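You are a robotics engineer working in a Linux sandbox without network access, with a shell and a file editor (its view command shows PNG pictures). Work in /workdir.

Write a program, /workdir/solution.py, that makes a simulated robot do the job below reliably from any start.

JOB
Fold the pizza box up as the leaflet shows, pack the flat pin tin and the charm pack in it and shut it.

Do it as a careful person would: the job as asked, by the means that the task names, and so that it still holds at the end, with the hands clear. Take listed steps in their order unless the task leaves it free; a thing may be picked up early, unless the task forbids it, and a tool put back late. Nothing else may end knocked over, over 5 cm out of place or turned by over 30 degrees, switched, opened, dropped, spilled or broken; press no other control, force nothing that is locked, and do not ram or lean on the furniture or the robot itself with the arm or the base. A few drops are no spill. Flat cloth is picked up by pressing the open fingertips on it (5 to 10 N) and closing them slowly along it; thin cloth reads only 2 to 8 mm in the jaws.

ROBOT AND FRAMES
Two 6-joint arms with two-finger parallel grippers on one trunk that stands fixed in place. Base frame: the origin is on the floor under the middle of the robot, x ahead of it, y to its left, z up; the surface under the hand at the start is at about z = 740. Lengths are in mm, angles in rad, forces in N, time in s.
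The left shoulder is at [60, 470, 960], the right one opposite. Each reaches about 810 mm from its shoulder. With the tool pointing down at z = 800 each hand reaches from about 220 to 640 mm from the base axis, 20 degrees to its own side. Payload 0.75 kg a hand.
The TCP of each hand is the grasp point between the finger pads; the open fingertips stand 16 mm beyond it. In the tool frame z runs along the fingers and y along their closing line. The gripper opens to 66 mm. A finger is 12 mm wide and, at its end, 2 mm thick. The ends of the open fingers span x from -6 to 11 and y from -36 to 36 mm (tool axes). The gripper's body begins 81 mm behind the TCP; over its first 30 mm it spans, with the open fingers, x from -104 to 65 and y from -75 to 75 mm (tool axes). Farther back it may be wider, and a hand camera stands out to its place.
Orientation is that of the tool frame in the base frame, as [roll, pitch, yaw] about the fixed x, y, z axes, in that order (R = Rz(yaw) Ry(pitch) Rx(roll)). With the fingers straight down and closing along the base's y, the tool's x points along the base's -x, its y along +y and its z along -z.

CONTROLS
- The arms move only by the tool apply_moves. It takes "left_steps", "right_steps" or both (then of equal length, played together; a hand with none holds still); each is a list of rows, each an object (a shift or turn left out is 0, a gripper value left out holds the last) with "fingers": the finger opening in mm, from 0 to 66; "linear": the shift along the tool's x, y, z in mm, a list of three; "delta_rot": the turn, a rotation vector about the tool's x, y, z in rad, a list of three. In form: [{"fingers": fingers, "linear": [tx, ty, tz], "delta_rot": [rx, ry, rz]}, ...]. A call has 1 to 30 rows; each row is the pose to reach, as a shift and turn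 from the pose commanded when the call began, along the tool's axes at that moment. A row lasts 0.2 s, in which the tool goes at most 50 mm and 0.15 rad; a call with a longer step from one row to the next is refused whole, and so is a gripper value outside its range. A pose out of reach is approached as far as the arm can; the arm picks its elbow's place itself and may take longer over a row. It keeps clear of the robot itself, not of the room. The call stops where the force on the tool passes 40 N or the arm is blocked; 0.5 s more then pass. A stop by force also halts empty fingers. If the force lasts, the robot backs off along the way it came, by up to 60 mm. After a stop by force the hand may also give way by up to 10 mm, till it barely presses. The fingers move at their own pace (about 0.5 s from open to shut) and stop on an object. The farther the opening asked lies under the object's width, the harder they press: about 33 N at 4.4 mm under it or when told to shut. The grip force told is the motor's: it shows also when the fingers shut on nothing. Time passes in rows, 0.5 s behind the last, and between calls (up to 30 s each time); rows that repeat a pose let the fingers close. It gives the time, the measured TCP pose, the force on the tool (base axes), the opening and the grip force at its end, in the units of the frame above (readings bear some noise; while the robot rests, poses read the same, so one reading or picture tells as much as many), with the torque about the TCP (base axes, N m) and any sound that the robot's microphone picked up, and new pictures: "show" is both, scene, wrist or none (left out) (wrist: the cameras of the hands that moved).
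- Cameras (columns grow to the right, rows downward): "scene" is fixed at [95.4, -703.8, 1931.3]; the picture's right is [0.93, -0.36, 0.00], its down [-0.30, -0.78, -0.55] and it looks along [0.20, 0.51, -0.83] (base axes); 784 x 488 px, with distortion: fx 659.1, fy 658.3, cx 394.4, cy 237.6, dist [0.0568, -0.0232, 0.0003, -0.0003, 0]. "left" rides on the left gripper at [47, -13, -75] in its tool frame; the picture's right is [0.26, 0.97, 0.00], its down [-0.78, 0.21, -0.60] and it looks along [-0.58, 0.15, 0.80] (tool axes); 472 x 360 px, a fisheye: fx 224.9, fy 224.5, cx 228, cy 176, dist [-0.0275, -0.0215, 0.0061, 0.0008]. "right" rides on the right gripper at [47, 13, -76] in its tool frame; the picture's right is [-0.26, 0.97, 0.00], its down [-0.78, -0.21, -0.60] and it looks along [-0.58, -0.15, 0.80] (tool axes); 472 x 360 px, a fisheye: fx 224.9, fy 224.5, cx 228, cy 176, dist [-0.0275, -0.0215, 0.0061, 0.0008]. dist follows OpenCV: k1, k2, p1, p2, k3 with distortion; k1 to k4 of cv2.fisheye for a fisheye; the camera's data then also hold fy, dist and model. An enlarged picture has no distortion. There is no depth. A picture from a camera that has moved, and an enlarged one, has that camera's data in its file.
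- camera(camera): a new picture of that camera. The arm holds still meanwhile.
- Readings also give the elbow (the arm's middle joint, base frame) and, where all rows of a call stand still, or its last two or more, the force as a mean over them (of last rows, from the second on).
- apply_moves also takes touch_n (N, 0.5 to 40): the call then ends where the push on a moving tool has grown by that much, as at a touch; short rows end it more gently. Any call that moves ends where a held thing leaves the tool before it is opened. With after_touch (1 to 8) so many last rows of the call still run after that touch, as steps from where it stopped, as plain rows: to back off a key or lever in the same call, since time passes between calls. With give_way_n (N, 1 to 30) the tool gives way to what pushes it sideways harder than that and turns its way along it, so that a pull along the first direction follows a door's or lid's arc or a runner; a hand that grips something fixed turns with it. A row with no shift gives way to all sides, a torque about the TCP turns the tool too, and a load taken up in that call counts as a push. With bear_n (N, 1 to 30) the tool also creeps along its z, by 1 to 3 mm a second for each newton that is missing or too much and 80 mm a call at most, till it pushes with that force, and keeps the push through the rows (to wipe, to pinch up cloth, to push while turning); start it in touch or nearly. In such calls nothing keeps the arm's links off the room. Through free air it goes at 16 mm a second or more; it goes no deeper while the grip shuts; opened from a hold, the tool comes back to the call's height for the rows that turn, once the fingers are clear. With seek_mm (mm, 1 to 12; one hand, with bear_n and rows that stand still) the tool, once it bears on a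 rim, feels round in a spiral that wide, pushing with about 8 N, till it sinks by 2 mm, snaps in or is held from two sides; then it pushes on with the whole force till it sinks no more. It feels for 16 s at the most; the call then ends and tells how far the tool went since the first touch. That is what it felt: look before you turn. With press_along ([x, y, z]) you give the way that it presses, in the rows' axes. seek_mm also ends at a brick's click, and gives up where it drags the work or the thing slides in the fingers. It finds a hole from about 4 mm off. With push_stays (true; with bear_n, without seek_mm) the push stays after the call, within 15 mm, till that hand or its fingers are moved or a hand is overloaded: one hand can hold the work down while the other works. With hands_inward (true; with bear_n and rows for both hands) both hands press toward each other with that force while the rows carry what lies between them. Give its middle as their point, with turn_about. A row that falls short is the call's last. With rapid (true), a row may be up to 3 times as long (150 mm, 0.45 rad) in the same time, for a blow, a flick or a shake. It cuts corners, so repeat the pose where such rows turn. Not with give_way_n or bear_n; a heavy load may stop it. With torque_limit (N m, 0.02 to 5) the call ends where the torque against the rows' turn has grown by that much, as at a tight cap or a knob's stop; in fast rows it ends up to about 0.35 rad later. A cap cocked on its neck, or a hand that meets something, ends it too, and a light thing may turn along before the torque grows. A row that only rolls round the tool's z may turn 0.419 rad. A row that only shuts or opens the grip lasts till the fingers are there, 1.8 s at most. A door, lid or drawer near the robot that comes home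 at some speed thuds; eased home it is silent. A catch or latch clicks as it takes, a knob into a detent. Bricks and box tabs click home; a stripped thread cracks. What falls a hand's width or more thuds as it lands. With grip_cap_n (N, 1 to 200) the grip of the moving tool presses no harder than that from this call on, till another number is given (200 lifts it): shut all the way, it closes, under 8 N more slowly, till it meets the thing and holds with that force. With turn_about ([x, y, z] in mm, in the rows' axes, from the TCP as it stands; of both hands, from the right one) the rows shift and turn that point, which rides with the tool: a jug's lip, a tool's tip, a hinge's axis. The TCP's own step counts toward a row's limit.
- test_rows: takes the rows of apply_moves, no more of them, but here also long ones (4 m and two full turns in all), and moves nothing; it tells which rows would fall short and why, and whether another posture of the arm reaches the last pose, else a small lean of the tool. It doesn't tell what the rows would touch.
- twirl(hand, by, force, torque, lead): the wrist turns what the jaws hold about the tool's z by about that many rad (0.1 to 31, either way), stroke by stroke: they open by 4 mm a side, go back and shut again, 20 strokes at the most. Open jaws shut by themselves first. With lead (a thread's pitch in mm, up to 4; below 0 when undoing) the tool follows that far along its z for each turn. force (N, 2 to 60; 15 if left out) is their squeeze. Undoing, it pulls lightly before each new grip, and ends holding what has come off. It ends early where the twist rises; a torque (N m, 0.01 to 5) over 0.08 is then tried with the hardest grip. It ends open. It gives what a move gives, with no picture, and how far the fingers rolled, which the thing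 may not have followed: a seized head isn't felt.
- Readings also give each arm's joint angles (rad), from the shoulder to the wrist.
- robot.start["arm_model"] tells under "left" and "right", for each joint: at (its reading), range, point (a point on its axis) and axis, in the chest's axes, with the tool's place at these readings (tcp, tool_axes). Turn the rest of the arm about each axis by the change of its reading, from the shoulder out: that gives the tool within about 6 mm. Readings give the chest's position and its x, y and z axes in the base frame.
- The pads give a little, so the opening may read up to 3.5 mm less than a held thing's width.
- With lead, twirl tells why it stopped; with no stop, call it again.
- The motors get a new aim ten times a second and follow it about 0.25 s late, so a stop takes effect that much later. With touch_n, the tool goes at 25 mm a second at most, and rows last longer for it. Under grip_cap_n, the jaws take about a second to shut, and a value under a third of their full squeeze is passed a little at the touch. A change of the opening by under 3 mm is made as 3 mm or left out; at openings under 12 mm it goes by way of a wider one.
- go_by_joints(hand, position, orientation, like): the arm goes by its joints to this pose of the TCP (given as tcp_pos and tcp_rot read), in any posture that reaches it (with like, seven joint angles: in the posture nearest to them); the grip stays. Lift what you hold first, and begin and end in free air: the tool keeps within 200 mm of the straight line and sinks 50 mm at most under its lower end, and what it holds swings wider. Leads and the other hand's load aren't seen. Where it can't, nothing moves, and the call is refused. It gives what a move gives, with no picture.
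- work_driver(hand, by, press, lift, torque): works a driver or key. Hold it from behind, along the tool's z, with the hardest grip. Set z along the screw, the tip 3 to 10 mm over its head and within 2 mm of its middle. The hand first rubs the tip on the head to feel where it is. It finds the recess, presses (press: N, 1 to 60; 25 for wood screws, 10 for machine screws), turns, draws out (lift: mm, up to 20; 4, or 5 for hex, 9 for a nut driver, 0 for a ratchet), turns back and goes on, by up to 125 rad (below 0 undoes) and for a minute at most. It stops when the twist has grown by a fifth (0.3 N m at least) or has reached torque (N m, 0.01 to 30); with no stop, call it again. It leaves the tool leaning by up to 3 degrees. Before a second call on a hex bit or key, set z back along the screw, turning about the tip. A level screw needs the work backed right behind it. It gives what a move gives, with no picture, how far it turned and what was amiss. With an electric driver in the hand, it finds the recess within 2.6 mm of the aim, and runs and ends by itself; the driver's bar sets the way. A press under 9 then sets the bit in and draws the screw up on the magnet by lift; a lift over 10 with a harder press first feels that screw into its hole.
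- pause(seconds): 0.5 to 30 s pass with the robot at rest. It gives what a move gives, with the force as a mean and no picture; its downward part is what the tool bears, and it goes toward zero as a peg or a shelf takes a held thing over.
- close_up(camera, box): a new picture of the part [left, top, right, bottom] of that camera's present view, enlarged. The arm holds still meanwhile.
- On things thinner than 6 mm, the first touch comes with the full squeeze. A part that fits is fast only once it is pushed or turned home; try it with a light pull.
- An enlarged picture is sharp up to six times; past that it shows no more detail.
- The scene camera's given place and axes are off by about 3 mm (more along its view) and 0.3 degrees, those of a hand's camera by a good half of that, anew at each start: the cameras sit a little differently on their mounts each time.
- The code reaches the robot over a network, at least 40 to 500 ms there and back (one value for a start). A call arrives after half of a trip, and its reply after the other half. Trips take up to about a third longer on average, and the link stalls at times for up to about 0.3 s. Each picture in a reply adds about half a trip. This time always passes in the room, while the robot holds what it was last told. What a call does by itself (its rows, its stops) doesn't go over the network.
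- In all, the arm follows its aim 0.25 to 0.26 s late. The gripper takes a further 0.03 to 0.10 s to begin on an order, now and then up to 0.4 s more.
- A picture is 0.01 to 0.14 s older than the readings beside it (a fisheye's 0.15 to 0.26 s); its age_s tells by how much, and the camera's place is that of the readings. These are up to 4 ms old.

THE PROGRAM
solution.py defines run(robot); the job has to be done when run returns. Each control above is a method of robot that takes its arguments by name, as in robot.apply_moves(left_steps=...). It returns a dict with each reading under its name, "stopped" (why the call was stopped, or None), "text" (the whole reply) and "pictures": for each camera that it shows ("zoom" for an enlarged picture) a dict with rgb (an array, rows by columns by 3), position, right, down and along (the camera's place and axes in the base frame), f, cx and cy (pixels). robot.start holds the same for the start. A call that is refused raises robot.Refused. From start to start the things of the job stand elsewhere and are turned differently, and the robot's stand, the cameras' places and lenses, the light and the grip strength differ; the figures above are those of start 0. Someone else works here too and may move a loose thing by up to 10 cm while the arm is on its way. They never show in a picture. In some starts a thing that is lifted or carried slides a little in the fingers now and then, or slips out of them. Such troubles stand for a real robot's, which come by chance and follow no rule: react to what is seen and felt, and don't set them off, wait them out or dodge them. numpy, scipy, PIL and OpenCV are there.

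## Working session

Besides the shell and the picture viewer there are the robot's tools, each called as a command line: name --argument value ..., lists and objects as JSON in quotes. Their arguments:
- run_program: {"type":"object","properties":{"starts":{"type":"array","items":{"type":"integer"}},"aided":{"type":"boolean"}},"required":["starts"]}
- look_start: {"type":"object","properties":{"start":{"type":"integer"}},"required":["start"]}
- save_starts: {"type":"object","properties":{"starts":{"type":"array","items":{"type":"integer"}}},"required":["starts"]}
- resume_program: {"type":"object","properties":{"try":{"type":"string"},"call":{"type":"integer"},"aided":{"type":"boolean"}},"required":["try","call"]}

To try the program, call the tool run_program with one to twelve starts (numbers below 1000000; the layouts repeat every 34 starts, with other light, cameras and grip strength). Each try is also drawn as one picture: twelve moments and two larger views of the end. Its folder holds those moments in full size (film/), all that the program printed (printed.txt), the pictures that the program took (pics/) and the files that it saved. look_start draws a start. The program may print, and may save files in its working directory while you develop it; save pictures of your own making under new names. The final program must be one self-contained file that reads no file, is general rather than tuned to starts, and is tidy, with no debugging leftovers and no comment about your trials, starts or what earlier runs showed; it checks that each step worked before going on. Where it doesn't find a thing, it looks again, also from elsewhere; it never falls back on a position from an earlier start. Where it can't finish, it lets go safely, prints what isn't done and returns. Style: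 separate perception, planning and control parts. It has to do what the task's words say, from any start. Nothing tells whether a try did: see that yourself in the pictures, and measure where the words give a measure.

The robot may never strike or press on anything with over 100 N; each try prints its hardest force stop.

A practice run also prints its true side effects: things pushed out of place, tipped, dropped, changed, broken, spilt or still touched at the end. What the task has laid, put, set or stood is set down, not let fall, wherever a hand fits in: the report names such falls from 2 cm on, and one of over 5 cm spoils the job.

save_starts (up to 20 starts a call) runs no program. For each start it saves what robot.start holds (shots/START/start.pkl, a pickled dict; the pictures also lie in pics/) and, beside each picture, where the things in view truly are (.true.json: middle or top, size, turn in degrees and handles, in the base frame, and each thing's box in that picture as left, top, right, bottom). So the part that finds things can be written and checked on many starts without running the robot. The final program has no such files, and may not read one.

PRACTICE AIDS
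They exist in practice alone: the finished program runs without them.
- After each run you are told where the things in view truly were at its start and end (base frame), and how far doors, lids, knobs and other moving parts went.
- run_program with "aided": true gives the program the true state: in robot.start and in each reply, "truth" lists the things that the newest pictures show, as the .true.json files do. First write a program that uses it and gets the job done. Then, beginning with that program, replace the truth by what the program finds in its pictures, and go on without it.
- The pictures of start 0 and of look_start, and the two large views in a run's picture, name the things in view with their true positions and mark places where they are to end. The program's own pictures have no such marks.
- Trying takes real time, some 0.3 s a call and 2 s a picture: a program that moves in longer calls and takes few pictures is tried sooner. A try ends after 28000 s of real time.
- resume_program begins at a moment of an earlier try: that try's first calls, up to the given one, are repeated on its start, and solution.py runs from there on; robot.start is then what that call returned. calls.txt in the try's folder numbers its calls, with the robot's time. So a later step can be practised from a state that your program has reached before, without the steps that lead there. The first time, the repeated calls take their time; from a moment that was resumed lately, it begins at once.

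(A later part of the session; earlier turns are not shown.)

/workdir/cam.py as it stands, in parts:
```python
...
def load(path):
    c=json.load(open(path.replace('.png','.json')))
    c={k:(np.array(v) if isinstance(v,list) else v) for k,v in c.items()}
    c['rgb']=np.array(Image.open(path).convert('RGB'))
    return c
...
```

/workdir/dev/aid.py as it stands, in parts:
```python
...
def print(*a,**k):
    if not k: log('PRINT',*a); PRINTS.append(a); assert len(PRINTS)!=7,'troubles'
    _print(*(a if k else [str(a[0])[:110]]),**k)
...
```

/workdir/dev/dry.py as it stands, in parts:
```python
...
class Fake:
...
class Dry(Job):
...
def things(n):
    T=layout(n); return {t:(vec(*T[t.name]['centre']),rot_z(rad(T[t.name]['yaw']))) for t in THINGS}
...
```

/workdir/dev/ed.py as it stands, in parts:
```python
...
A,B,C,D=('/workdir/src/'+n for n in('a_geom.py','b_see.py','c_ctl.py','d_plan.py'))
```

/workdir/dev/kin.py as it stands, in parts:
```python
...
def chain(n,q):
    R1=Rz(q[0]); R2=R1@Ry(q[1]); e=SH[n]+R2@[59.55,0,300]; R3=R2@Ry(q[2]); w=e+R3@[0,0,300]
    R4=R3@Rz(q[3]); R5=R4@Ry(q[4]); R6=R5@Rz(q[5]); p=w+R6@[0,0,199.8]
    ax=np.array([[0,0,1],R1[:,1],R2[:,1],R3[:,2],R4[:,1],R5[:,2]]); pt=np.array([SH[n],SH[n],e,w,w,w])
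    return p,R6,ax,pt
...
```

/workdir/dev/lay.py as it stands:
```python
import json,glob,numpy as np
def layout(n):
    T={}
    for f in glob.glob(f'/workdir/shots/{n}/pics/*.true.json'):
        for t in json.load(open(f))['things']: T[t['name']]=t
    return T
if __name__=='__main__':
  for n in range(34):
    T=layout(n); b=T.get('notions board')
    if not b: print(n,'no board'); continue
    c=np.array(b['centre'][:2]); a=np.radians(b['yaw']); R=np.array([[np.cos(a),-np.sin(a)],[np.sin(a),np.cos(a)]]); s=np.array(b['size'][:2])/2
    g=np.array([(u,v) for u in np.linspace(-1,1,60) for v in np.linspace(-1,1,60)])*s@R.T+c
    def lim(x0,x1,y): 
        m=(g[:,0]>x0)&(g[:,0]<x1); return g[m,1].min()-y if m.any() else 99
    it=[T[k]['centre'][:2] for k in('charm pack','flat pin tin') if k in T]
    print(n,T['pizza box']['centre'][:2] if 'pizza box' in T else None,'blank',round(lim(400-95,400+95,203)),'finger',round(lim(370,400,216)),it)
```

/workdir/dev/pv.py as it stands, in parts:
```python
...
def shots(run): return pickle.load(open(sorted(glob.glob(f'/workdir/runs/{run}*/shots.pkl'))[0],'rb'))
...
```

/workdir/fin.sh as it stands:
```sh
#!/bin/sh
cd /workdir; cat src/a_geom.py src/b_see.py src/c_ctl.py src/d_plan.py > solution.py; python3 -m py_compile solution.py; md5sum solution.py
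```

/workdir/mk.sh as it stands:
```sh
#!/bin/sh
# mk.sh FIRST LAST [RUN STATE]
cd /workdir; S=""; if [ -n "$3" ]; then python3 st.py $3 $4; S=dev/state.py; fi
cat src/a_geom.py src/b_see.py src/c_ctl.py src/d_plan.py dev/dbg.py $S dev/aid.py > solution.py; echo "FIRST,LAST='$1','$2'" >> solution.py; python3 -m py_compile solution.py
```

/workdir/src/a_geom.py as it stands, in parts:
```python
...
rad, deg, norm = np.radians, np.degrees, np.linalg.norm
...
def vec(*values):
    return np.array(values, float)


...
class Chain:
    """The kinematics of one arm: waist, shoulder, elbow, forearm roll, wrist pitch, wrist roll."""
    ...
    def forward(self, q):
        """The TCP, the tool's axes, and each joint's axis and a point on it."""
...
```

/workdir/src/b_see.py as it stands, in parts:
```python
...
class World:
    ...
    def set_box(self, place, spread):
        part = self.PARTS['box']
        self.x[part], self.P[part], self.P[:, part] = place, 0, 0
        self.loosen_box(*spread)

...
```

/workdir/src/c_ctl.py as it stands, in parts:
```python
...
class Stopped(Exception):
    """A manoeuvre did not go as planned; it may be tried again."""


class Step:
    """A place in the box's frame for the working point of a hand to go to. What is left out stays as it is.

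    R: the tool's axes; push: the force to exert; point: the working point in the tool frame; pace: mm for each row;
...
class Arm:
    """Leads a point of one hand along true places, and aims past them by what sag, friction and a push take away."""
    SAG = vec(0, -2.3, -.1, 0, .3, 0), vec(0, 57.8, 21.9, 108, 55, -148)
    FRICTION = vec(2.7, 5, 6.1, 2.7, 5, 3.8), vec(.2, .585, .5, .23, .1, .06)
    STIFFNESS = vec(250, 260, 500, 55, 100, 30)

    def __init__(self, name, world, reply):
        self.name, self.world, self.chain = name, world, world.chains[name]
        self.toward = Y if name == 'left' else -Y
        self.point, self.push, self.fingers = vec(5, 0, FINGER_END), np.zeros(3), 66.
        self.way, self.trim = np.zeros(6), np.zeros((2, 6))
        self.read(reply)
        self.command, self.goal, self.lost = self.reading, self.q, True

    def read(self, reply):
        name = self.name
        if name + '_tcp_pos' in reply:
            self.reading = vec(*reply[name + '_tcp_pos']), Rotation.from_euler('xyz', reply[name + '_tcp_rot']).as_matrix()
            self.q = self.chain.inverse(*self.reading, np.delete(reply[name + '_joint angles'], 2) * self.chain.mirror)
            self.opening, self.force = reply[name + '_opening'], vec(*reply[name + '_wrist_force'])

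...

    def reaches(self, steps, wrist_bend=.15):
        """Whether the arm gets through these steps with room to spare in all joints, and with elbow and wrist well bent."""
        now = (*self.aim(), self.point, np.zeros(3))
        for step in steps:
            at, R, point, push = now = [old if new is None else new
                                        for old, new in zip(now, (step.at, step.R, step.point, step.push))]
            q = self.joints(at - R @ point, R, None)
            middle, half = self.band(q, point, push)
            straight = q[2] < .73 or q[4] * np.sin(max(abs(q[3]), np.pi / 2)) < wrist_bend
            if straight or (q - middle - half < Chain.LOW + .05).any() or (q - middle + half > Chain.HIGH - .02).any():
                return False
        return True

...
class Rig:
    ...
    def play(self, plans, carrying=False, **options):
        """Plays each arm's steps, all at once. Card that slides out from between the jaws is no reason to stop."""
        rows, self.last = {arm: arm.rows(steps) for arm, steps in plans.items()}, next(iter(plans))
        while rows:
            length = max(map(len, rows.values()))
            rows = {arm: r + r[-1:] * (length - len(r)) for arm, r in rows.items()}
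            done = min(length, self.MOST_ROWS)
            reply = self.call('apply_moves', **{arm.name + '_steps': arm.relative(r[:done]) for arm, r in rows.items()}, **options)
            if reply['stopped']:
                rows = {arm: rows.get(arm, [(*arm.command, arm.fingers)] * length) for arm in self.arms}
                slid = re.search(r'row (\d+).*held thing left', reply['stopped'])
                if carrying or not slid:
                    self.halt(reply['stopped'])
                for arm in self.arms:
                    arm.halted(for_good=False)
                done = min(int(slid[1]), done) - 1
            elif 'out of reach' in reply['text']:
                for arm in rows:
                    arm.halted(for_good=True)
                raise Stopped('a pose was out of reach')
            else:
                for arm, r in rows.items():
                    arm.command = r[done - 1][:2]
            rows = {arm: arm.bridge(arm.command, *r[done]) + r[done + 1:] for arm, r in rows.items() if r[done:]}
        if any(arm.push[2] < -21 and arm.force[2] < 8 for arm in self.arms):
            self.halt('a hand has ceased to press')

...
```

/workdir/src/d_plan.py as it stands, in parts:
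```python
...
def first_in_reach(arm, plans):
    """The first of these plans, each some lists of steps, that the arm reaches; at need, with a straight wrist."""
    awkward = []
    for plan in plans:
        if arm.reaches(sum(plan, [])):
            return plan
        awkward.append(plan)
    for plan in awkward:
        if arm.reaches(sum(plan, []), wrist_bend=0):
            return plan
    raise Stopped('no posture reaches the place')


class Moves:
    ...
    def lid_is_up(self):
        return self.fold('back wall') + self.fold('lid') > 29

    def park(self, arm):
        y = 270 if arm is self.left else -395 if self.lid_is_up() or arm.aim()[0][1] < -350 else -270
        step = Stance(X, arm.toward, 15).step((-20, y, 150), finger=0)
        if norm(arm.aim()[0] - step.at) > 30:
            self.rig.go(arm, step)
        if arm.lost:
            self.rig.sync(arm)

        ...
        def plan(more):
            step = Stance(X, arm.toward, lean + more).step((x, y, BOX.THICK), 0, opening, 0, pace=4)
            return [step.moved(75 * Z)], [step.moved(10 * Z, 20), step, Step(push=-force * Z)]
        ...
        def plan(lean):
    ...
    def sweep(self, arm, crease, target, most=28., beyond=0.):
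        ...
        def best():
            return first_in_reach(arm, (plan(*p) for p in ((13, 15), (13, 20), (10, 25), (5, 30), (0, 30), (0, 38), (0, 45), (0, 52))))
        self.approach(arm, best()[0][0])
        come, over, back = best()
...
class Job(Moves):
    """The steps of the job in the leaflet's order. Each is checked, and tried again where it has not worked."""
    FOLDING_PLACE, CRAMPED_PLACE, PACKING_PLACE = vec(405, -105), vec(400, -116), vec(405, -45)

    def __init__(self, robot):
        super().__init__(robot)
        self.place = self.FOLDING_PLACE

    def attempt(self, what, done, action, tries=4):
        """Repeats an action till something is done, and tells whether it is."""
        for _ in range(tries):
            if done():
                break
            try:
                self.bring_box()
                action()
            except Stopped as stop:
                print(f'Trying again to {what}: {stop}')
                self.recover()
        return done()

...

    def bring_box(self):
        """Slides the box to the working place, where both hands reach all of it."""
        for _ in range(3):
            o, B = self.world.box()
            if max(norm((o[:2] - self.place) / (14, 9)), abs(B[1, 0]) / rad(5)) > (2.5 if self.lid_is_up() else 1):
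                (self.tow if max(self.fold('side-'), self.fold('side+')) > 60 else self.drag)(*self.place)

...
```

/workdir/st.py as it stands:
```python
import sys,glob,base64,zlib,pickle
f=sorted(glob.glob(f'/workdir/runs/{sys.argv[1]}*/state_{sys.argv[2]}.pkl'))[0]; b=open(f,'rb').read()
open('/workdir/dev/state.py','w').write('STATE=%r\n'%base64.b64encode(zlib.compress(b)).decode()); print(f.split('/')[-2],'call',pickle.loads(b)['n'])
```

```bash
cd /workdir && grep -l "robot's body" runs/*/log.txt | head; cat > solution.py <<'E'
import numpy as np, re
from scipy.spatial.transform import Rotation as Ro
def run(robot):
    s=robot.start; f=open('log.txt','w')
    p=[300.,-130,850]; o=[np.pi,0,-np.pi/2]
    r=robot.apply_moves(right_steps=[dict(linear=[0,0,-45])])
    r=robot.go_by_joints(hand='right',position=p,orientation=o,like=r['right_joint angles'])
    R0=Ro.from_euler('xyz',o).as_matrix(); p0=np.array(p)
    def test(P,R,fing=66):
        t=robot.test_rows(right_steps=[dict(linear=((P-p0)@R0).tolist(),delta_rot=Ro.from_matrix(R0.T@R).as_rotvec().tolist(),fingers=fing)])['text']
        return t
    print(test(np.array([200.,-116,760]),R0),file=f); print(test(np.array([300.,-116,760]),R0),file=f)
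    for tilt,lean in ((0,0),(13,15),(0,15),(25,15),(13,30),(0,30)):
        R=Ro.from_rotvec([np.radians(lean),0,0]).as_matrix()@Ro.from_rotvec([0,-np.radians(tilt),0]).as_matrix()@R0
        for y in (-116,-250) if lean==15 else (-116,):
            out=[]
            for z in (750,765,780,800,830,880):
                lo,hi=150.,330.
                for _ in range(7):
                    m=(lo+hi)/2; t=test(np.array([m,y,z]),R)
                    if 'short' in t and 'row 1' in t: lo=m; why=t
                    else: hi=m
                out.append((z,round(hi),'B' if lo>150 and 'body' in why else '?'))
            print(tilt,lean,y,out,file=f,flush=True)
E
```

```text
runs/028_start22/log.txt
```

resume_program --try "143_start2017" --call 72

```text
start 2017: the program ran to its end; ended at 283 s after 382 calls; force stops 0; side effects: swap box front is still touched; picture: runs/146_start2017/film.png
truly, at the start (base frame, mm): pizza box middle [390.0, -90.0, 741.0], turned 180.0 degrees; flat pin tin middle [467.0, 228.0, 756.0], turned 9.0 degrees; pizza box inside top [390.0, -92.0, 743.0], turned 180.0 degrees; charm pack middle [446.0, 319.0, 756.0], turned 18.0 degrees; pizza box back wall middle [390.0, -212.0, 741.0], turned to -0.0 degrees (shut 90.0, open 0.0); pizza box left side middle [506.0, -90.0, 741.0], turned to 0.0 degrees (shut 90.0, open 0.0); pizza box inner wall middle [390.0, 86.0, 741.0], turned to 0.0 degrees (shut 90.0, open 0.0); notions board middle [457.0, 274.0, 744.0], turned 13.0 degrees; pizza box left back ear middle [506.0, -211.0, 741.0], turned to 0.0 degrees (shut 90.0, open 0.0); pizza box right side middle [274.0, -90.0, 741.0], turned to 0.0 degrees (shut 90.0, open 0.0); pizza box wall top middle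 [390.0, 59.0, 741.0], turned to -0.0 degrees (shut 90.0, open 0.0); pizza box right back ear middle [274.0, -211.0, 741.0], turned to 0.0 degrees (shut 90.0, open 0.0); pizza box front wall middle [390.0, 31.0, 741.0], turned to -0.0 degrees (shut 90.0, open 0.0); pizza box lid middle [390.0, -328.0, 741.0], turned to 0.0 degrees (shut 90.0, open 0.0); pizza box left front ear middle [506.0, 32.0, 741.0], turned to -0.0 degrees (shut 90.0, open 0.0); pizza box right front ear middle [274.0, 32.0, 741.0], turned to -0.0 degrees (shut 90.0, open 0.0)
truly, at the end (base frame, mm): pizza box middle [397.0, -106.0, 742.0], turned 176.0 degrees; flat pin tin middle [467.0, 228.0, 756.0], turned 9.0 degrees; pizza box inside top [397.0, -108.0, 743.0], turned 176.0 degrees; charm pack middle [446.0, 319.0, 756.0], turned 18.0 degrees; pizza box front wall middle [405.0, 15.0, 741.0], turned to -0.0 degrees (shut 90.0, open 0.0); pizza box wall top middle [407.0, 43.0, 741.0], turned to 0.0 degrees (shut 90.0, open 0.0); pizza box inner wall middle [409.0, 70.0, 742.0], turned to -0.0 degrees (shut 90.0, open 0.0); pizza box left front ear middle [507.0, 8.0, 765.0], turned to -16.5 degrees (shut 90.0, open 0.0); pizza box right side middle [282.0, -98.0, 746.0], turned to 11.5 degrees (shut 90.0, open 0.0); pizza box right front ear middle [290.0, 24.0, 746.0], turned to 0.1 degrees (shut 90.0, open 0.0); pizza box right back ear middle [274.0, -219.0, 747.0], turned to 0.5 degrees (shut 90.0, open 0.0); pizza box left side middle [491.0, -112.0, 766.0], turned to 84.2 degrees (shut 90.0, open 0.0); pizza box back wall middle [389.0, -227.0, 742.0], turned to 0.6 degrees (shut 90.0, open 0.0); pizza box right lid wing middle [275.0, -339.0, 742.0], turned to 1.4 degrees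 (shut 90.0, open 0.0); pizza box left back ear middle [491.0, -232.0, 765.0], turned to -16.8 degrees (shut 90.0, open 0.0); pizza box lid middle [382.0, -343.0, 742.0], turned to -0.8 degrees (shut 90.0, open 0.0)
truly, parts that move: pizza box back wall turns from 90 (shut) to 0 (open) degrees: -0 at the start, -0 to 0.6 on the way, 0.6 at the end; pizza box left side turns from 90 (shut) to 0 (open) degrees: 0 at the start, 0 to 84.2 on the way, 84.2 at the end; pizza box inner wall turns from 90 (shut) to 0 (open) degrees: 0 at the start, 0 to 0 on the way, -0 at the end; pizza box left back ear turns from 90 (shut) to 0 (open) degrees: 0 at the start, -16.8 to 0 on the way, -16.8 at the end; pizza box right side turns from 90 (shut) to 0 (open) degrees: 0 at the start, 0 to 11.5 on the way, 11.5 at the end; pizza box wall top turns from 90 (shut) to 0 (open) degrees: -0 at the start, -0 to -0 on the way, 0 at the end; pizza box right back ear turns from 90 (shut) to 0 (open) degrees: 0 at the start, 0 to 0.5 on the way, 0.5 at the end; pizza box front wall turns from 90 (shut) to 0 (open) degrees: -0 at the start, -0 to -0 on the way, -0 at the end
```

```bash
cd /workdir && cat runs/146*/log.txt | cut -c1-400
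```

```text
right hand would fall short: row 1 (row 1: the arm would meet the robot's body; short by 51.0 mm and 0.0 rad; no clear posture reaches the last pose from here)
every row is in reach
0 0 -116 [(750, 253, 'B'), (765, 237, 'B'), (780, 239, 'B'), (800, 233, 'B'), (830, 220, 'B'), (880, 151, '?')]
13 15 -116 [(750, 272, 'B'), (765, 270, 'B'), (780, 267, 'B'), (800, 246, 'B'), (830, 229, 'B'), (880, 151, '?')]
13 15 -250 [(750, 323, '?'), (765, 295, '?'), (780, 268, 'B'), (800, 248, 'B'), (830, 230, 'B'), (880, 151, '?')]
0 15 -116 [(750, 253, 'B'), (765, 251, 'B'), (780, 237, 'B'), (800, 234, 'B'), (830, 220, 'B'), (880, 151, '?')]
0 15 -250 [(750, 253, 'B'), (765, 251, 'B'), (780, 239, 'B'), (800, 236, 'B'), (830, 222, 'B'), (880, 151, '?')]
25 15 -116 [(750, 288, 'B'), (765, 286, 'B'), (780, 286, 'B'), (800, 274, 'B'), (830, 244, 'B'), (880, 151, '?')]
25 15 -250 [(750, 288, 'B'), (765, 330, '?'), (780, 330, '?'), (800, 279, 'B'), (830, 246, 'B'), (880, 151, '?')]
13 30 -116 [(750, 330, '?'), (765, 330, '?'), (780, 323, '?'), (800, 282, '?'), (830, 234, 'B'), (880, 151, '?')]
0 30 -116 [(750, 253, 'B'), (765, 254, 'B'), (780, 244, 'B'), (800, 236, 'B'), (830, 223, 'B'), (880, 151, '?')]
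```

```bash
cd /workdir && ./fin.sh && cat > dev/b1.py <<'E'
import pickle,glob
exec(open('/workdir/src/a_geom.py').read())
np.set_printoptions(precision=1, suppress=True, linewidth=170)
from collections import defaultdict
C={n:Chain(n) for n in ('left','right')}
def margin(h,q):
    p,R=C[h].forward(q)[:2]; c=min((p+R@vec(0,s*75,-95) for s in (1,-1)),key=lambda c:c[0]); return c
D=defaultdict(list)
for d in sorted(glob.glob('/workdir/runs/1[2-4]*')):
    try: S=pickle.load(open(d+'/shots.pkl','rb')); M=pickle.load(open(d+'/moves.pkl','rb'))
    except Exception: continue
    for s in S:
        c=margin(s['hand'],s['q'])
        if c[0]<235 and c[2]<935: D[s['tag'],s['hand']].append((c[0],s['x'][40],c[0]-s['x'][40]+405,c[2]))
    for m in M:
        c=margin(m['hand'],m['cmd'])
        if c[0]<215 and c[2]<860: D['M',m['tag'],m['hand']].append((c[0],0,0,c[2]))
for k,v in D.items():
    v=np.array(v); print(k,len(v),*[np.percentile(v[:,i],[0,5,50,100]) for i in range(4)])
E
python3 dev/b1.py; cat dev/dry.py | cut -c1-200 | head -50
```

```text
689182bbdfdccef2f8f5d67bbb187c42  solution.py
('take_wall', 'right') 7 [219.4 219.8 223.6 231.8] [401.7 402.1 403.7 410.1] [221.2 221.5 225.1 227.4] [925.  926.  932.6 934.3]
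('lift_edge', 'left') 31 [184.8 186.6 194.7 205.3] [392.1 396.8 405.7 410.7] [184.  185.2 195.5 206.9] [892.4 894.2 902.4 913.2]
('hold', 'left') 27 [200.8 202.5 210.8 219.5] [393.2 395.4 399.5 408. ] [203.5 207.9 214.3 225.9] [909.2 912.1 922.1 932. ]
('sweep', 'right') 40 [175.1 176.5 186.5 229.3] [394.3 395.2 402.6 408. ] [182.3 184.1 190.4 226.4] [904.1 905.7 910.4 934.9]
('turn_ear', 'right') 26 [191.4 193.5 200.7 217.7] [397.  399.2 404.7 413.4] [192.3 194.3 202.2 213.1] [903.3 906.8 911.7 919. ]
('turn_ear', 'left') 26 [183.9 186.2 193.3 206.2] [396.5 398.9 405.6 413.3] [181.5 183.2 194.5 203.8] [898.2 902.4 910.4 917.6]
('M', 'lift_edge', 'left') 31 [183.9 187.6 196.6 207.9] [0. 0. 0. 0.] [0. 0. 0. 0.] [823.3 825.4 835.7 844.9]
('M', 'hold', 'left') 27 [192.1 195.1 204.7 212.7] [0. 0. 0. 0.] [0. 0. 0. 0.] [804.5 806.4 816.3 824.7]
('crease_near', 'left') 4 [198.9 198.9 200.5 207.1] [394.1 394.2 395.9 403.1] [200.8 202.1 209.6 218. ] [927.9 928.1 929.6 931.9]
import sys,os,pickle,json,glob; os.chdir('/tmp'); exec(open('/workdir/solution.py').read()); exec(open('/workdir/dev/lay.py').read().split("if __name__")[0])
class Fake:
    Refused=KeyError; start=pickle.load(open('/workdir/shots/22/start.pkl','rb'))
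WORST={}; SING={}
def fplay(self,plans,**kw):
    tag=next((f.function for f in inspect.stack(0)[1:] if f.function not in ('move','play','go','approach')),'')
    for a,steps in plans.items():
        for s in steps:
            q0=a.goal; rows=a.rows([s]); a.command=rows[-1][:2]; WORST['rows']=WORST.get('rows',0)+len(rows)
            c=a.chain.inverse(*a.command,a.goal)
            if a.goal[2]<.6 or (c<Chain.LOW+.03).any() or (c>Chain.HIGH-.015).any(): _print('  LIMIT',tag,a.name,a.aim()[0],a.goal.round(2).tolist())
            for r in rows:
                q=a.chain.inverse(r[0],r[1]); g=q[4]*(np.cos(q[3])+.5*abs(np.sin(q[3]))); SING[tag,a.name]=min(SING.get((tag,a.name),9),g)
            WORST[tag,a.name]=min(WORST.get((tag,a.name),9),a.goal[2])
        a.q=a.goal; a.opening=max(a.fingers,GRIP[0]); self.clicks+=1
Rig.play=fplay; GRIP=[2.2]
Rig.insist=Rig.sync=lambda *a: None
class Dry(Job):
    def look(self,*s,expected=(),**k): self.world.set_folds(dict(expected),1); return SimpleNamespace(share=lambda *a:1,confirms=lambda *a:1)
    def sight(self,arm): pass
    def feel(self,*a): pass
    def find(self,*thing,near=None): pass
    def sees(self,*t,near=None): return True
    def spot(self,arm): return {}
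    def pack(self,thing,x):
        GRIP[0]=thing.width; super().pack(thing,x); GRIP[0]=2.2; self.things[thing]=self.world.box()
    def recover(self): raise Unfinished('recover')
def things(n):
    T=layout(n); return {t:(vec(*T[t.name]['centre']),rot_z(rad(T[t.name]['yaw']))) for t in THINGS}
if __name__=='__main__':
    job=Dry(Fake()); job.world.set_box(vec(440,-40,0),(1,1)); job.things=things(4); job.park(job.left); job.park(job.right)
    _print([a.name[0] for a in job.tour(vec(400,200,0))])
    job.park(job.right)
    for name in STAGES[1:-1]:
        getattr(job,name)()
        if name=='fold_ears': job.world.set_folds(dict(zip(BOX.STRIP,(50,50,15))),1); job.roll_over(-10); job.world.set_folds(dict.fromkeys(BOX.STRIP,0),1)
    _print({k:round(float(v),2) for k,v in WORST.items() if v<.8 or k=='rows'})
    for n in range(34 if len(sys.argv)>1 else 0):
        try: job.things=things(n); job.pack_things()
        except (KeyError,Unfinished) as e: _print(n,repr(e))
    _print({k:round(float(v),2) for k,v in SING.items() if v<.22})
```

```bash
cd /workdir && cat dev/ed.py && python3 - <<'E'
def sub(f,a,b):
    s=open('src/'+f).read(); assert s.count(a)==1,(a,s.count(a)); open('src/'+f,'w').write(s.replace(a,b))
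sub('c_ctl.py','''    """A manoeuvre did not go as planned; it may be tried again."""
''','''    """A manoeuvre did not go as planned; it may be tried again."""


class OutOfReach(Stopped):
    """A manoeuvre is beyond an arm with the box where it is."""
''')
sub('c_ctl.py','''    STIFFNESS = vec(250, 260, 500, 55, 100, 30)
''','''    STIFFNESS = vec(250, 260, 500, 55, 100, 30)
    CORNERS = vec(0, 75, -95), vec(0, -75, -95)  # of the gripper's body
    STAND_FRONT, STAND_TOP = 180., 860.  # bounds of the room that the robot keeps clear round its stand
''')
sub('c_ctl.py','''    def reaches(self, steps, wrist_bend=.15):
''','''    def meets_stand(self, q):
        p, R = self.chain.forward(q)[:2]
        return any(x < self.STAND_FRONT and z < self.STAND_TOP for x, _, z in p + self.CORNERS @ R.T)

    def reaches(self, steps, wrist_bend=.15):
''')
sub('c_ctl.py','''            if straight or (q - middle - half < Chain.LOW + .05).any() or (q - middle + half > Chain.HIGH - .02).any():
''','''            at_limit = (q - middle - half < Chain.LOW + .05).any() or (q - middle + half > Chain.HIGH - .02).any()
            if straight or at_limit or self.meets_stand(q - middle):
''')
sub('c_ctl.py',"raise Stopped('a pose was out of reach')","raise OutOfReach('a pose was out of reach')")
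sub('d_plan.py',"raise Stopped('no posture reaches the place')","raise OutOfReach('no posture reaches the place')")
sub('d_plan.py','''            return first_in_reach(arm, (plan(*p) for p in ((13, 15), (13, 20), (10, 25), (5, 30), (0, 30), (0, 38), (0, 45), (0, 52))))
''','''            postures = (13, 15), (13, 20), (10, 25), (10, 15), (7, 15), (5, 30), (0, 30), (0, 38), (0, 45), (0, 52)
            return first_in_reach(arm, (plan(*posture) for posture in postures))
''')
sub('d_plan.py',"vec(405, -105), vec(400, -116), vec(405, -45)","vec(408, -105), vec(404, -116), vec(407, -45)")
sub('d_plan.py','''        for _ in range(tries):
            if done():
                break
            try:
                self.bring_box()
                action()
            except Stopped as stop:
                print(f'Trying again to {what}: {stop}')
''','''        leeway = 1.
        for _ in range(tries):
            if done():
                break
            try:
                self.bring_box(leeway)
                action()
            except Stopped as stop:
                print(f'Trying again to {what}: {stop}')
                leeway = .4 if isinstance(stop, OutOfReach) else 1.
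''')
sub('d_plan.py','''    def bring_box(self):''','''    def bring_box(self, leeway=1.):''')
sub('d_plan.py','''/ (14, 9)), abs(B[1, 0]) / rad(5)) > (2.5 if self.lid_is_up() else 1):''','''/ (12, 9)), abs(B[1, 0]) / rad(5)) > leeway * (2.5 if self.lid_is_up() else 1):''')
E
./mk.sh calibrate finish && python3 dev/dry.py 1
for s in 142_start2004 143_start2021; do grep -n -B6 -m6 go_by runs/$s/calls.txt | awk '/go_by/{printf "%s ",$1}'; echo; grep go_by runs/$s/calls.txt | awk '{printf "%s ",$1}'; echo; done
```

```text
import re
def sub(f,a,b,n=1):
    s=open(f).read(); assert s.count(a)>=1,(f,a); open(f,'w').write(s.replace(a,b) if n==0 else s.replace(a,b,n))
def cut(f,a,b,new):
    s=open(f).read(); i=s.index(a); j=s.index(b,i) if b else len(s); open(f,'w').write(s[:i]+new+s[j:])
A,B,C,D=('/workdir/src/'+n for n in('a_geom.py','b_see.py','c_ctl.py','d_plan.py'))
['l', 'l', 'l', 'l', 'l', 'l', 'l', 'l', 'l', 'l', 'l', 'l', 'l', 'l', 'l', 'l', 'l', 'l', 'l', 'l', 'l', 'l', 'l', 'l', 'l', 'l', 'r', 'r']
{'rows': 2733.0, ('tour', 'left'): 0.75, ('sweep', 'right'): 0.7, ('turn_ear', 'left'): 0.74, ('stand_back', 'left'): 0.7}
{('take_wall', 'right'): 0.22, ('tip_base', 'right'): 0.16, ('turn_ear', 'right'): 0.12, ('pack', 'left'): -0.01, ('lower_lid', 'left'): 0.21}
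1:1 2:2 50:50 52:52 96:96 98:98 
1 2 50 52 96 98 372 375 
1:1 2:2 212:212 214:214 
1 2 212 214 
```

```bash
cd /workdir && cat > dev/b2.py <<'E'
import sys
sys.argv=sys.argv[:1]
src=open('/workdir/dev/dry.py').read().split("if __name__=='__main__':\n")[0]; exec(src)
from multiprocessing import Pool
from collections import Counter
files=sorted(glob.glob('/workdir/runs/1[34]*/state_calibrate.pkl'))
def one(i):
    global _print,first_in_reach
    rng=np.random.default_rng(i); out=[]
    _print=lambda *a,**k: out.append(('LIMIT',a[1],a[2])) if a[0]=='  LIMIT' else None
    d=pickle.load(open(files[i%len(files)],'rb')); job=Dry(Fake()); job.world.x[:40]=d['world']['x'][:40]; job.things=things(i%34)
    a=rng.uniform(0,6.28); off=vec(12*np.cos(a),9*np.sin(a)); yaw=rad(rng.choice([-4,4]))
    job.bring_box=lambda *a: job.world.set_box(vec(*job.place+off,yaw),(1,1))
    def fir(arm,plans):
        plans=list(plans); tag=next(f.function for f in inspect.stack(0)[1:] if f.function!='best')
        for wb in (.15,0):
            for k,p in enumerate(plans):
                if arm.reaches(sum(p,[]),wb):
                    out.append((tag,arm.name[0],'%+d'%np.sign(round(p[0][0].at[0]/50)),int(p[0][0].at[1]//100),k,wb)); return p
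        out.append((tag,arm.name[0],'NONE',tuple(off.round()),round(deg(yaw)))); return plans[0]
    first_in_reach=fir
    job.bring_box(); job.park(job.left); job.park(job.right)
    for name in STAGES[2:-1]:
        if name!='pack_things': getattr(job,name)()
    return set(out)
with Pool() as P: R=P.map(one,range(64))
for k,v in sorted(Counter(x for r in R for x in r).items(),key=str): _print(*k,':',v)
E
time python3 dev/b2.py
```

```text
LIMIT latch left : 6
LIMIT lift_edge left : 3
LIMIT stand_back left : 17
LIMIT sweep left : 1
LIMIT turn_ear right : 2
LIMIT twist right : 1
hold l +0 -1 0 0.15 : 27
hold l +0 -1 1 0.15 : 28
hold l +0 -1 2 0.15 : 8
hold l +0 -1 3 0.15 : 1
hold l +0 0 0 0.15 : 64
hold l +0 1 0 0.15 : 64
hold l +1 1 0 0.15 : 64
hold l -1 0 0 0.15 : 64
hold r +0 -1 0 0.15 : 64
hold r +1 -1 0 0.15 : 64
lift_edge l -1 0 2 0.15 : 2
lift_edge l -1 0 3 0.15 : 52
lift_edge l -1 0 4 0 : 1
lift_edge l -1 0 4 0.15 : 6
lift_edge l NONE (np.float64(-12.0), np.float64(-1.0)) 4 : 1
lift_edge l NONE (np.float64(-12.0), np.float64(0.0)) 4 : 1
lift_edge l NONE (np.float64(-6.0), np.float64(8.0)) 4 : 1
lift_edge r +0 -4 0 0.15 : 64
sweep l +1 0 5 0.15 : 2
sweep l +1 0 6 0.15 : 5
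sweep l +1 0 7 0.15 : 30
sweep l +1 0 8 0.15 : 10
sweep l +1 0 9 0.15 : 16
sweep l -1 0 0 0.15 : 64
sweep l NONE (np.float64(7.0), np.float64(-7.0)) -4 : 1
sweep r +1 -1 0 0.15 : 15
sweep r +1 -1 1 0.15 : 16
sweep r +1 -1 2 0.15 : 26
sweep r +1 -1 5 0.15 : 7
sweep r +1 -3 0 0.15 : 64
sweep r -1 -1 0 0.15 : 63
sweep r -1 -1 3 0.15 : 1
sweep r -1 -3 0 0.15 : 64
turn_ear l +1 1 3 0.15 : 17
turn_ear l +1 1 4 0.15 : 20
turn_ear l +1 1 5 0.15 : 12
turn_ear l +1 1 6 0.15 : 15
turn_ear l -1 1 0 0.15 : 13
turn_ear l -1 1 1 0.15 : 50
turn_ear l -1 1 2 0.15 : 1
turn_ear r +1 -2 0 0.15 : 64
turn_ear r -1 -2 1 0.15 : 20
turn_ear r -1 -2 2 0 : 1
turn_ear r -1 -2 2 0.15 : 2
turn_ear r -1 -2 3 0.15 : 33
turn_ear r -1 -2 4 0.15 : 6
turn_ear r NONE (np.float64(-6.0), np.float64(8.0)) -4 : 1
turn_ear r NONE (np.float64(4.0), np.float64(-8.0)) -4 : 1
real	1m41.227s
user	3m17.441s
sys	0m0.461s
```

```bash
cd /workdir && python3 - <<'E'
import cv2,glob,numpy as np
def mont(items,name):
    r=[]
    for f in items:
        im=cv2.resize(cv2.imread(f),(330,252),interpolation=cv2.INTER_AREA); t=f.split('start')[1][:4]+' '+f.split('/')[-1][:5]
        cv2.putText(im,t,(4,14),0,.5,(0,0,0),3);cv2.putText(im,t,(4,14),0,.5,(0,255,0),1); r.append(im)
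    r+=[0*r[0]]*(-len(r)%5); cv2.imwrite(name,np.vstack([np.hstack(r[i:i+5]) for i in range(0,len(r),5)]))
items=[]
for d,ks in (('142_start2004',(50,96)),('143_start2021',(212,))):
    calls=[l.split() for l in open(f'runs/{d}/calls.txt')]
    cams=[int(c[0]) for c in calls if c[3]=='camera']; pics=[f for f in sorted(glob.glob(f'runs/{d}/pics/*.png')) if '/000_' not in f]
    for k in ks:
        i=sum(c<k for c in cams); items+=pics[i-3:i+2]
mont(items,'m0.png')
E
```

```text
(no output)
```

View /workdir/m0.png

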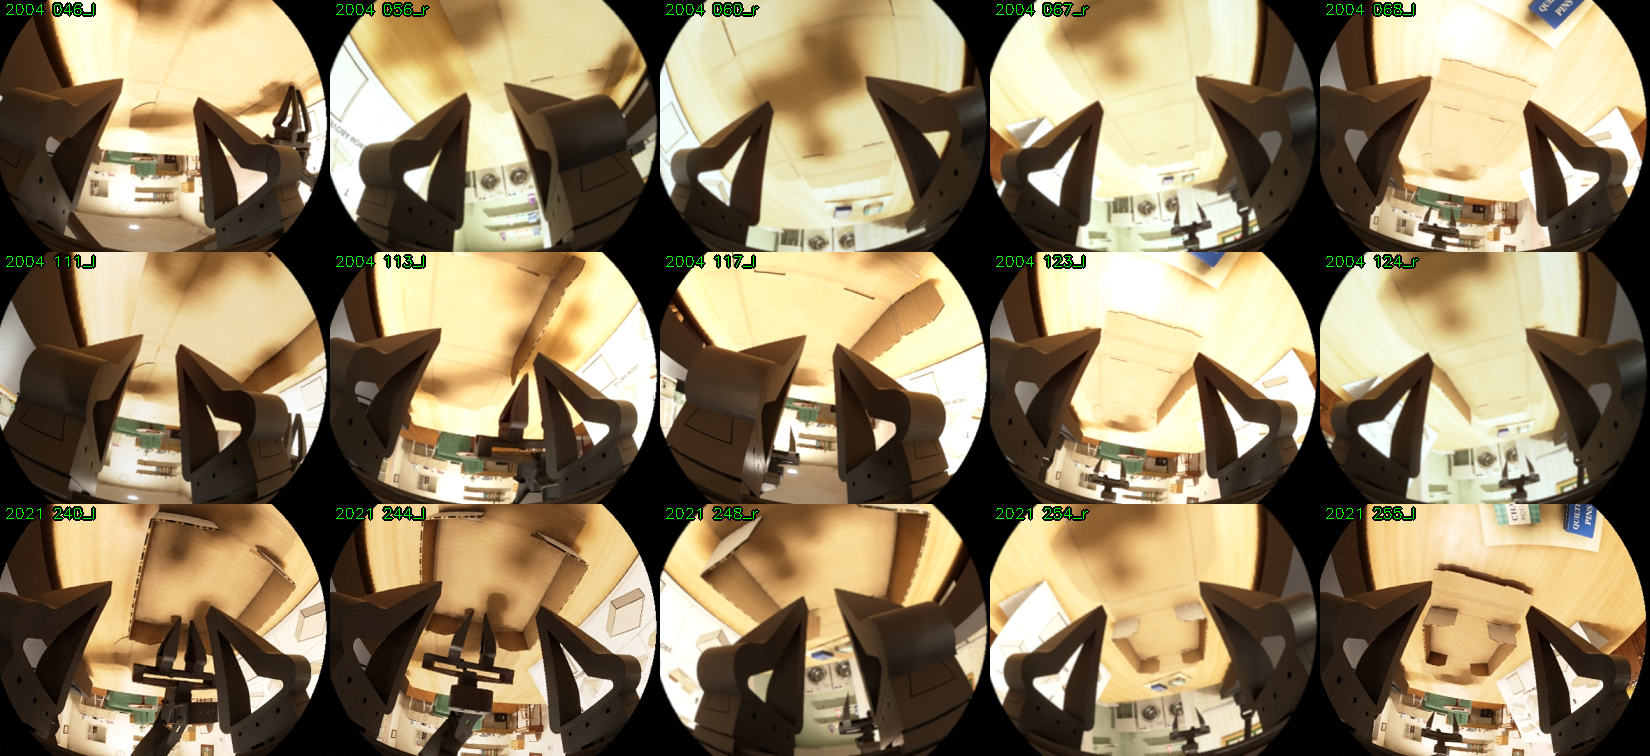

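```bash
cd /workdir && sed -i 's/off=vec(12\*np.cos(a),9\*np.sin(a)); yaw=rad(rng.choice(\[-4,4\]))/off=K*vec(12*np.cos(a),9*np.sin(a)); yaw=K*rad(rng.choice([-5,5]))/; s/^sys.argv=sys.argv\[:1\]/K=float(sys.argv[1]); sys.argv=sys.argv[:1]/; s/range(64)/range(2*len(files))/; s/1\[34\]\*/1[2-4]*/' dev/b2.py && ls runs/1[2-4]*/state_calibrate.pkl | wc -l && time python3 dev/b2.py .4 | grep -v "^hold\| 0 0.15"
```

```text
28
LIMIT stand_back left : 8
lift_edge l -1 0 3 0.15 : 55
lift_edge l -1 0 4 0.15 : 1
sweep l +1 0 7 0.15 : 27
sweep l +1 0 8 0.15 : 26
sweep l +1 0 9 0.15 : 3
sweep r +1 -1 1 0.15 : 23
sweep r +1 -1 2 0.15 : 26
turn_ear l +1 1 4 0.15 : 30
turn_ear l +1 1 5 0.15 : 25
turn_ear l +1 1 6 0.15 : 1
turn_ear l -1 1 1 0.15 : 46
turn_ear r -1 -2 1 0.15 : 10
turn_ear r -1 -2 2 0.15 : 1
turn_ear r -1 -2 3 0.15 : 44
turn_ear r -1 -2 4 0.15 : 1
real	1m29.565s
user	2m53.850s
sys	0m0.432s
```

```bash
cd /workdir && sed "s/out.append(('LIMIT',a\[1\],a\[2\]))/out.append(('LIMIT',a[1],a[2],str(a[3].round()),str(a[4])))/; s/range(2\*len(files))/range(24)/" dev/b2.py > dev/b3.py && python3 dev/b3.py 1 | grep LIMIT | cut -c1-120 | head -14; ./mk.sh calibrate finish
```

```text
LIMIT hold left [  0. -55.   3.] [-0.92, 1.32, 0.38, -0.36, 1.12, 0.9] : 1
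LIMIT hold left [  0. -55.  13.] [-0.92, 1.3, 0.39, -0.36, 1.13, 0.9] : 1
LIMIT hold left [  0. -55.  78.] [-0.92, 1.23, 0.32, -0.34, 1.27, 0.84] : 1
LIMIT hold left [  0. -59.   6.] [-0.92, 1.32, 0.38, -0.36, 1.12, 0.9] : 1
LIMIT hold left [  0. -59.  21.] [-0.92, 1.29, 0.39, -0.36, 1.14, 0.89] : 1
LIMIT hold left [ -0. -59. 100.] [-0.92, 1.26, 0.19, -0.32, 1.36, 0.8] : 1
LIMIT hold left [ -1. -54. 100.] [-0.92, 1.26, 0.19, -0.32, 1.36, 0.8] : 1
LIMIT latch left [-10. 107.  18.] [-1.18, 1.24, 0.58, 0.69, 1.43, -1.36] : 1
LIMIT latch left [-10. 107.  18.] [-1.19, 1.21, 0.66, 0.71, 1.35, -1.4] : 1
LIMIT latch left [-10. 110.  19.] [-1.19, 1.25, 0.59, 0.76, 1.47, -1.34] : 1
LIMIT latch left [-10. 110.  19.] [-1.21, 1.22, 0.66, 0.79, 1.4, -1.39] : 1
LIMIT latch left [-10. 110.  19.] [-1.22, 1.2, 0.7, 0.77, 1.39, -1.35] : 1
LIMIT latch left [-10. 110.  19.] [-1.24, 1.21, 0.7, 0.81, 1.43, -1.35] : 1
LIMIT stand_back left [  0.  85. 135.] [-0.88, 0.96, 0.6, -0.17, 1.44, 0.81] : 1
```

run_program --starts '[2022,2023,2024,2025,2026,2027,2028,2029,2030,2031,2032,2033]' --aided true

```text
start 2022: the program ran to its end; ended at 737 s after 360 calls; force stops 0; side effects: none; picture: runs/147_start2022/film.png
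truly, at the start (base frame, mm): pizza box middle [440.0, -90.0, 741.0], turned -180.0 degrees; flat pin tin middle [412.0, 294.0, 756.0], turned 153.0 degrees; pizza box inside top [440.0, -92.0, 743.0], turned -180.0 degrees; charm pack middle [375.0, 208.0, 756.0], turned 162.0 degrees; pizza box right side middle [324.0, -90.0, 741.0], turned to 0.0 degrees (shut 90.0, open 0.0); pizza box right back ear middle [324.0, -211.0, 741.0], turned to 0.0 degrees (shut 90.0, open 0.0); pizza box back wall middle [440.0, -212.0, 741.0], turned to -0.0 degrees (shut 90.0, open 0.0); notions board middle [394.0, 251.0, 744.0], turned 157.0 degrees; pizza box right front ear middle [324.0, 32.0, 741.0], turned to -0.0 degrees (shut 90.0, open 0.0); pizza box front wall middle [440.0, 31.0, 741.0], turned to -0.0 degrees (shut 90.0, open 0.0); pizza box wall top middle [440.0, 59.0, 741.0], turned to -0.0 degrees (shut 90.0, open 0.0); pizza box right lid wing middle [334.0, -331.0, 741.0], turned to 0.0 degrees (shut 90.0, open 0.0); pizza box left side middle [556.0, -90.0, 741.0], turned to 0.0 degrees (shut 90.0, open 0.0); pizza box inner wall middle [440.0, 86.0, 741.0], turned to 0.0 degrees (shut 90.0, open 0.0); pizza box lid middle [440.0, -328.0, 741.0], turned to 0.0 degrees (shut 90.0, open 0.0); pizza box left back ear middle [556.0, -211.0, 741.0], turned to 0.0 degrees (shut 90.0, open 0.0)
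truly, at the end (base frame, mm): notions board middle [393.0, 251.0, 744.0], turned 157.0 degrees; pizza box wall top middle [411.0, 53.0, 791.0], turned to 89.4 degrees (shut 90.0, open 0.0); pizza box front wall middle [411.0, 57.0, 766.0], turned to 89.4 degrees (shut 90.0, open 0.0); pizza box inner wall middle [411.0, 49.0, 766.0], turned to 89.7 degrees (shut 90.0, open 0.0); pizza box lid flap middle [411.0, 45.0, 769.0], turned to 86.6 degrees (shut 90.0, open 0.0); pizza box lid middle [412.0, -47.0, 790.0], turned to 93.1 degrees (shut 90.0, open 0.0); pizza box right side middle [320.0, -41.0, 766.0], turned to 89.3 degrees (shut 90.0, open 0.0); pizza box right lid wing middle [326.0, -45.0, 770.0], turned to 93.2 degrees (shut 90.0, open 0.0); pizza box left side middle [504.0, -39.0, 766.0], turned to 90.0 degrees (shut 90.0, open 0.0); pizza box back wall middle [413.0, -138.0, 766.0], turned to 87.5 degrees (shut 90.0, open 0.0); pizza box leaflet middle [745.0, -244.0, 873.0], turned -77.0 degrees
truly, parts that move: pizza box right side turns from 90 (shut) to 0 (open) degrees: 0 at the start, -0.1 to 150.2 on the way, 89.3 at the end; pizza box right back ear turns from 90 (shut) to 0 (open) degrees: 0 at the start, -32.6 to 162 on the way, 89.4 at the end; pizza box back wall turns from 90 (shut) to 0 (open) degrees: -0 at the start, -0 to 90.5 on the way, 87.5 at the end; pizza box right front ear turns from 90 (shut) to 0 (open) degrees: -0 at the start, -32.2 to 161.1 on the way, 89.6 at the end; pizza box front wall turns from 90 (shut) to 0 (open) degrees: -0 at the start, -0 to 90.5 on the way, 89.4 at the end; pizza box wall top turns from 90 (shut) to 0 (open) degrees: -0 at the start, -0 to 97.4 on the way, 89.4 at the end; pizza box right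 lid wing turns from 90 (shut) to 0 (open) degrees: 0 at the start, 0 to 172 on the way, 93.2 at the end; pizza box left side turns from 90 (shut) to 0 (open) degrees: 0 at the start, 0 to 153.3 on the way, 90 at the end

start 2023: the program ran to its end; ended at 814 s after 344 calls; force stops 0; side effects: none; picture: runs/147_start2023/film.png
truly, at the start (base frame, mm): pizza box middle [390.0, -90.0, 741.0], turned 180.0 degrees; flat pin tin middle [416.0, 233.0, 756.0], turned 15.0 degrees; pizza box inside top [390.0, -92.0, 743.0], turned 180.0 degrees; charm pack middle [386.0, 323.0, 756.0], turned 24.0 degrees; pizza box right side middle [274.0, -90.0, 741.0], turned to 0.0 degrees (shut 90.0, open 0.0); pizza box back wall middle [390.0, -212.0, 741.0], turned to -0.0 degrees (shut 90.0, open 0.0); pizza box right back ear middle [274.0, -211.0, 741.0], turned to 0.0 degrees (shut 90.0, open 0.0); pizza box front wall middle [390.0, 31.0, 741.0], turned to -0.0 degrees (shut 90.0, open 0.0); pizza box right front ear middle [274.0, 32.0, 741.0], turned to -0.0 degrees (shut 90.0, open 0.0); pizza box inner wall middle [390.0, 86.0, 741.0], turned to 0.0 degrees (shut 90.0, open 0.0); notions board middle [401.0, 278.0, 744.0], turned 19.0 degrees; pizza box wall top middle [390.0, 59.0, 741.0], turned to -0.0 degrees (shut 90.0, open 0.0); pizza box left side middle [506.0, -90.0, 741.0], turned to 0.0 degrees (shut 90.0, open 0.0); pizza box left back ear middle [506.0, -211.0, 741.0], turned to 0.0 degrees (shut 90.0, open 0.0); pizza box left front ear middle [506.0, 32.0, 741.0], turned to -0.0 degrees (shut 90.0, open 0.0); pizza box lid middle [390.0, -328.0, 741.0], turned to 0.0 degrees (shut 90.0, open 0.0)
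truly, at the end (base frame, mm): notions board middle [401.0, 278.0, 744.0], turned 19.0 degrees; pizza box wall top middle [406.0, 56.0, 790.0], turned to 92.8 degrees (shut 90.0, open 0.0); pizza box front wall middle [406.0, 59.0, 766.0], turned to 89.4 degrees (shut 90.0, open 0.0); pizza box inner wall middle [406.0, 52.0, 766.0], turned to 86.3 degrees (shut 90.0, open 0.0); pizza box lid middle [406.0, -45.0, 789.0], turned to 93.4 degrees (shut 90.0, open 0.0); pizza box right side middle [315.0, -38.0, 766.0], turned to 89.6 degrees (shut 90.0, open 0.0); pizza box right lid wing middle [321.0, -42.0, 770.0], turned to 93.8 degrees (shut 90.0, open 0.0); pizza box back wall middle [407.0, -135.0, 766.0], turned to 87.5 degrees (shut 90.0, open 0.0); pizza box left side middle [497.0, -37.0, 766.0], turned to 91.1 degrees (shut 90.0, open 0.0); pizza box leaflet middle [700.0, -59.0, 873.0], turned -72.0 degrees
truly, parts that move: pizza box right side turns from 90 (shut) to 0 (open) degrees: 0 at the start, -0.1 to 151.8 on the way, 89.6 at the end; pizza box back wall turns from 90 (shut) to 0 (open) degrees: -0 at the start, -0 to 90.5 on the way, 87.5 at the end; pizza box right back ear turns from 90 (shut) to 0 (open) degrees: 0 at the start, -38.4 to 163.1 on the way, 89.4 at the end; pizza box front wall turns from 90 (shut) to 0 (open) degrees: -0 at the start, -0 to 90.5 on the way, 89.4 at the end; pizza box right front ear turns from 90 (shut) to 0 (open) degrees: -0 at the start, -38 to 161.6 on the way, 89.6 at the end; pizza box inner wall turns from 90 (shut) to 0 (open) degrees: 0 at the start, 0 to 108.6 on the way, 86.3 at the end; pizza box wall top turns from 90 (shut) to 0 (open) degrees: -0 at the start, -0 to 97.5 on the way, 92.8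 at the end; pizza box left side turns from 90 (shut) to 0 (open) degrees: 0 at the start, 0 to 154.1 on the way, 91.1 at the end

start 2024: the program ran to its end; ended at 807 s after 358 calls; force stops 0; side effects: none; picture: runs/147_start2024/film.png
truly, at the start (base frame, mm): pizza box middle [390.0, -140.0, 741.0], turned 180.0 degrees; flat pin tin middle [393.0, 244.0, 756.0], turned 137.0 degrees; pizza box inside top [390.0, -142.0, 743.0], turned 180.0 degrees; charm pack middle [334.0, 171.0, 756.0], turned 146.0 degrees; pizza box back wall middle [390.0, -262.0, 741.0], turned to -0.0 degrees (shut 90.0, open 0.0); notions board middle [364.0, 207.0, 744.0], turned 141.0 degrees; pizza box right side middle [274.0, -140.0, 741.0], turned to 0.0 degrees (shut 90.0, open 0.0); pizza box right back ear middle [274.0, -261.0, 741.0], turned to 0.0 degrees (shut 90.0, open 0.0); pizza box left side middle [506.0, -140.0, 741.0], turned to 0.0 degrees (shut 90.0, open 0.0); pizza box left back ear middle [506.0, -261.0, 741.0], turned to 0.0 degrees (shut 90.0, open 0.0); pizza box front wall middle [390.0, -19.0, 741.0], turned to -0.0 degrees (shut 90.0, open 0.0); pizza box lid middle [390.0, -378.0, 741.0], turned to 0.0 degrees (shut 90.0, open 0.0); pizza box right front ear middle [274.0, -18.0, 741.0], turned to -0.0 degrees (shut 90.0, open 0.0); pizza box wall top middle [390.0, 9.0, 741.0], turned to -0.0 degrees (shut 90.0, open 0.0); pizza box inner wall middle [390.0, 36.0, 741.0], turned to 0.0 degrees (shut 90.0, open 0.0); pizza box right lid wing middle [284.0, -381.0, 741.0], turned to 0.0 degrees (shut 90.0, open 0.0)
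truly, at the end (base frame, mm): notions board middle [365.0, 206.0, 744.0], turned 141.0 degrees; pizza box wall top middle [404.0, 49.0, 790.0], turned to 94.5 degrees (shut 90.0, open 0.0); pizza box front wall middle [404.0, 53.0, 766.0], turned to 89.5 degrees (shut 90.0, open 0.0); pizza box inner wall middle [404.0, 46.0, 766.0], turned to 84.7 degrees (shut 90.0, open 0.0); pizza box lid flap middle [404.0, 41.0, 769.0], turned to 86.6 degrees (shut 90.0, open 0.0); pizza box lid middle [406.0, -51.0, 790.0], turned to 93.1 degrees (shut 90.0, open 0.0); pizza box right side middle [314.0, -46.0, 766.0], turned to 89.7 degrees (shut 90.0, open 0.0); pizza box right lid wing middle [320.0, -50.0, 770.0], turned to 94.1 degrees (shut 90.0, open 0.0); pizza box back wall middle [407.0, -142.0, 766.0], turned to 87.5 degrees (shut 90.0, open 0.0); pizza box left side middle [497.0, -43.0, 766.0], turned to 90.1 degrees (shut 90.0, open 0.0)
truly, parts that move: pizza box back wall turns from 90 (shut) to 0 (open) degrees: -0 at the start, -0 to 90.5 on the way, 87.5 at the end; pizza box right side turns from 90 (shut) to 0 (open) degrees: 0 at the start, 0 to 150.6 on the way, 89.7 at the end; pizza box right back ear turns from 90 (shut) to 0 (open) degrees: 0 at the start, -34.4 to 162.3 on the way, 89.4 at the end; pizza box left side turns from 90 (shut) to 0 (open) degrees: 0 at the start, 0 to 152.7 on the way, 90.1 at the end; pizza box left back ear turns from 90 (shut) to 0 (open) degrees: 0 at the start, -42.3 to 162.3 on the way, 89.4 at the end; pizza box front wall turns from 90 (shut) to 0 (open) degrees: -0 at the start, -0 to 90 on the way, 89.5 at the end; pizza box lid turns from 90 (shut) to 0 (open) degrees: 0 at the start, -1.1 to 93.1 on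 the way, 93.1 at the end; pizza box right front ear turns from 90 (shut) to 0 (open) degrees: -0 at the start, -33.9 to 160.9 on the way, 89.6 at the end

start 2025: the program ran to its end; ended at 754 s after 352 calls; force stops 0; side effects: none; picture: runs/147_start2025/film.png
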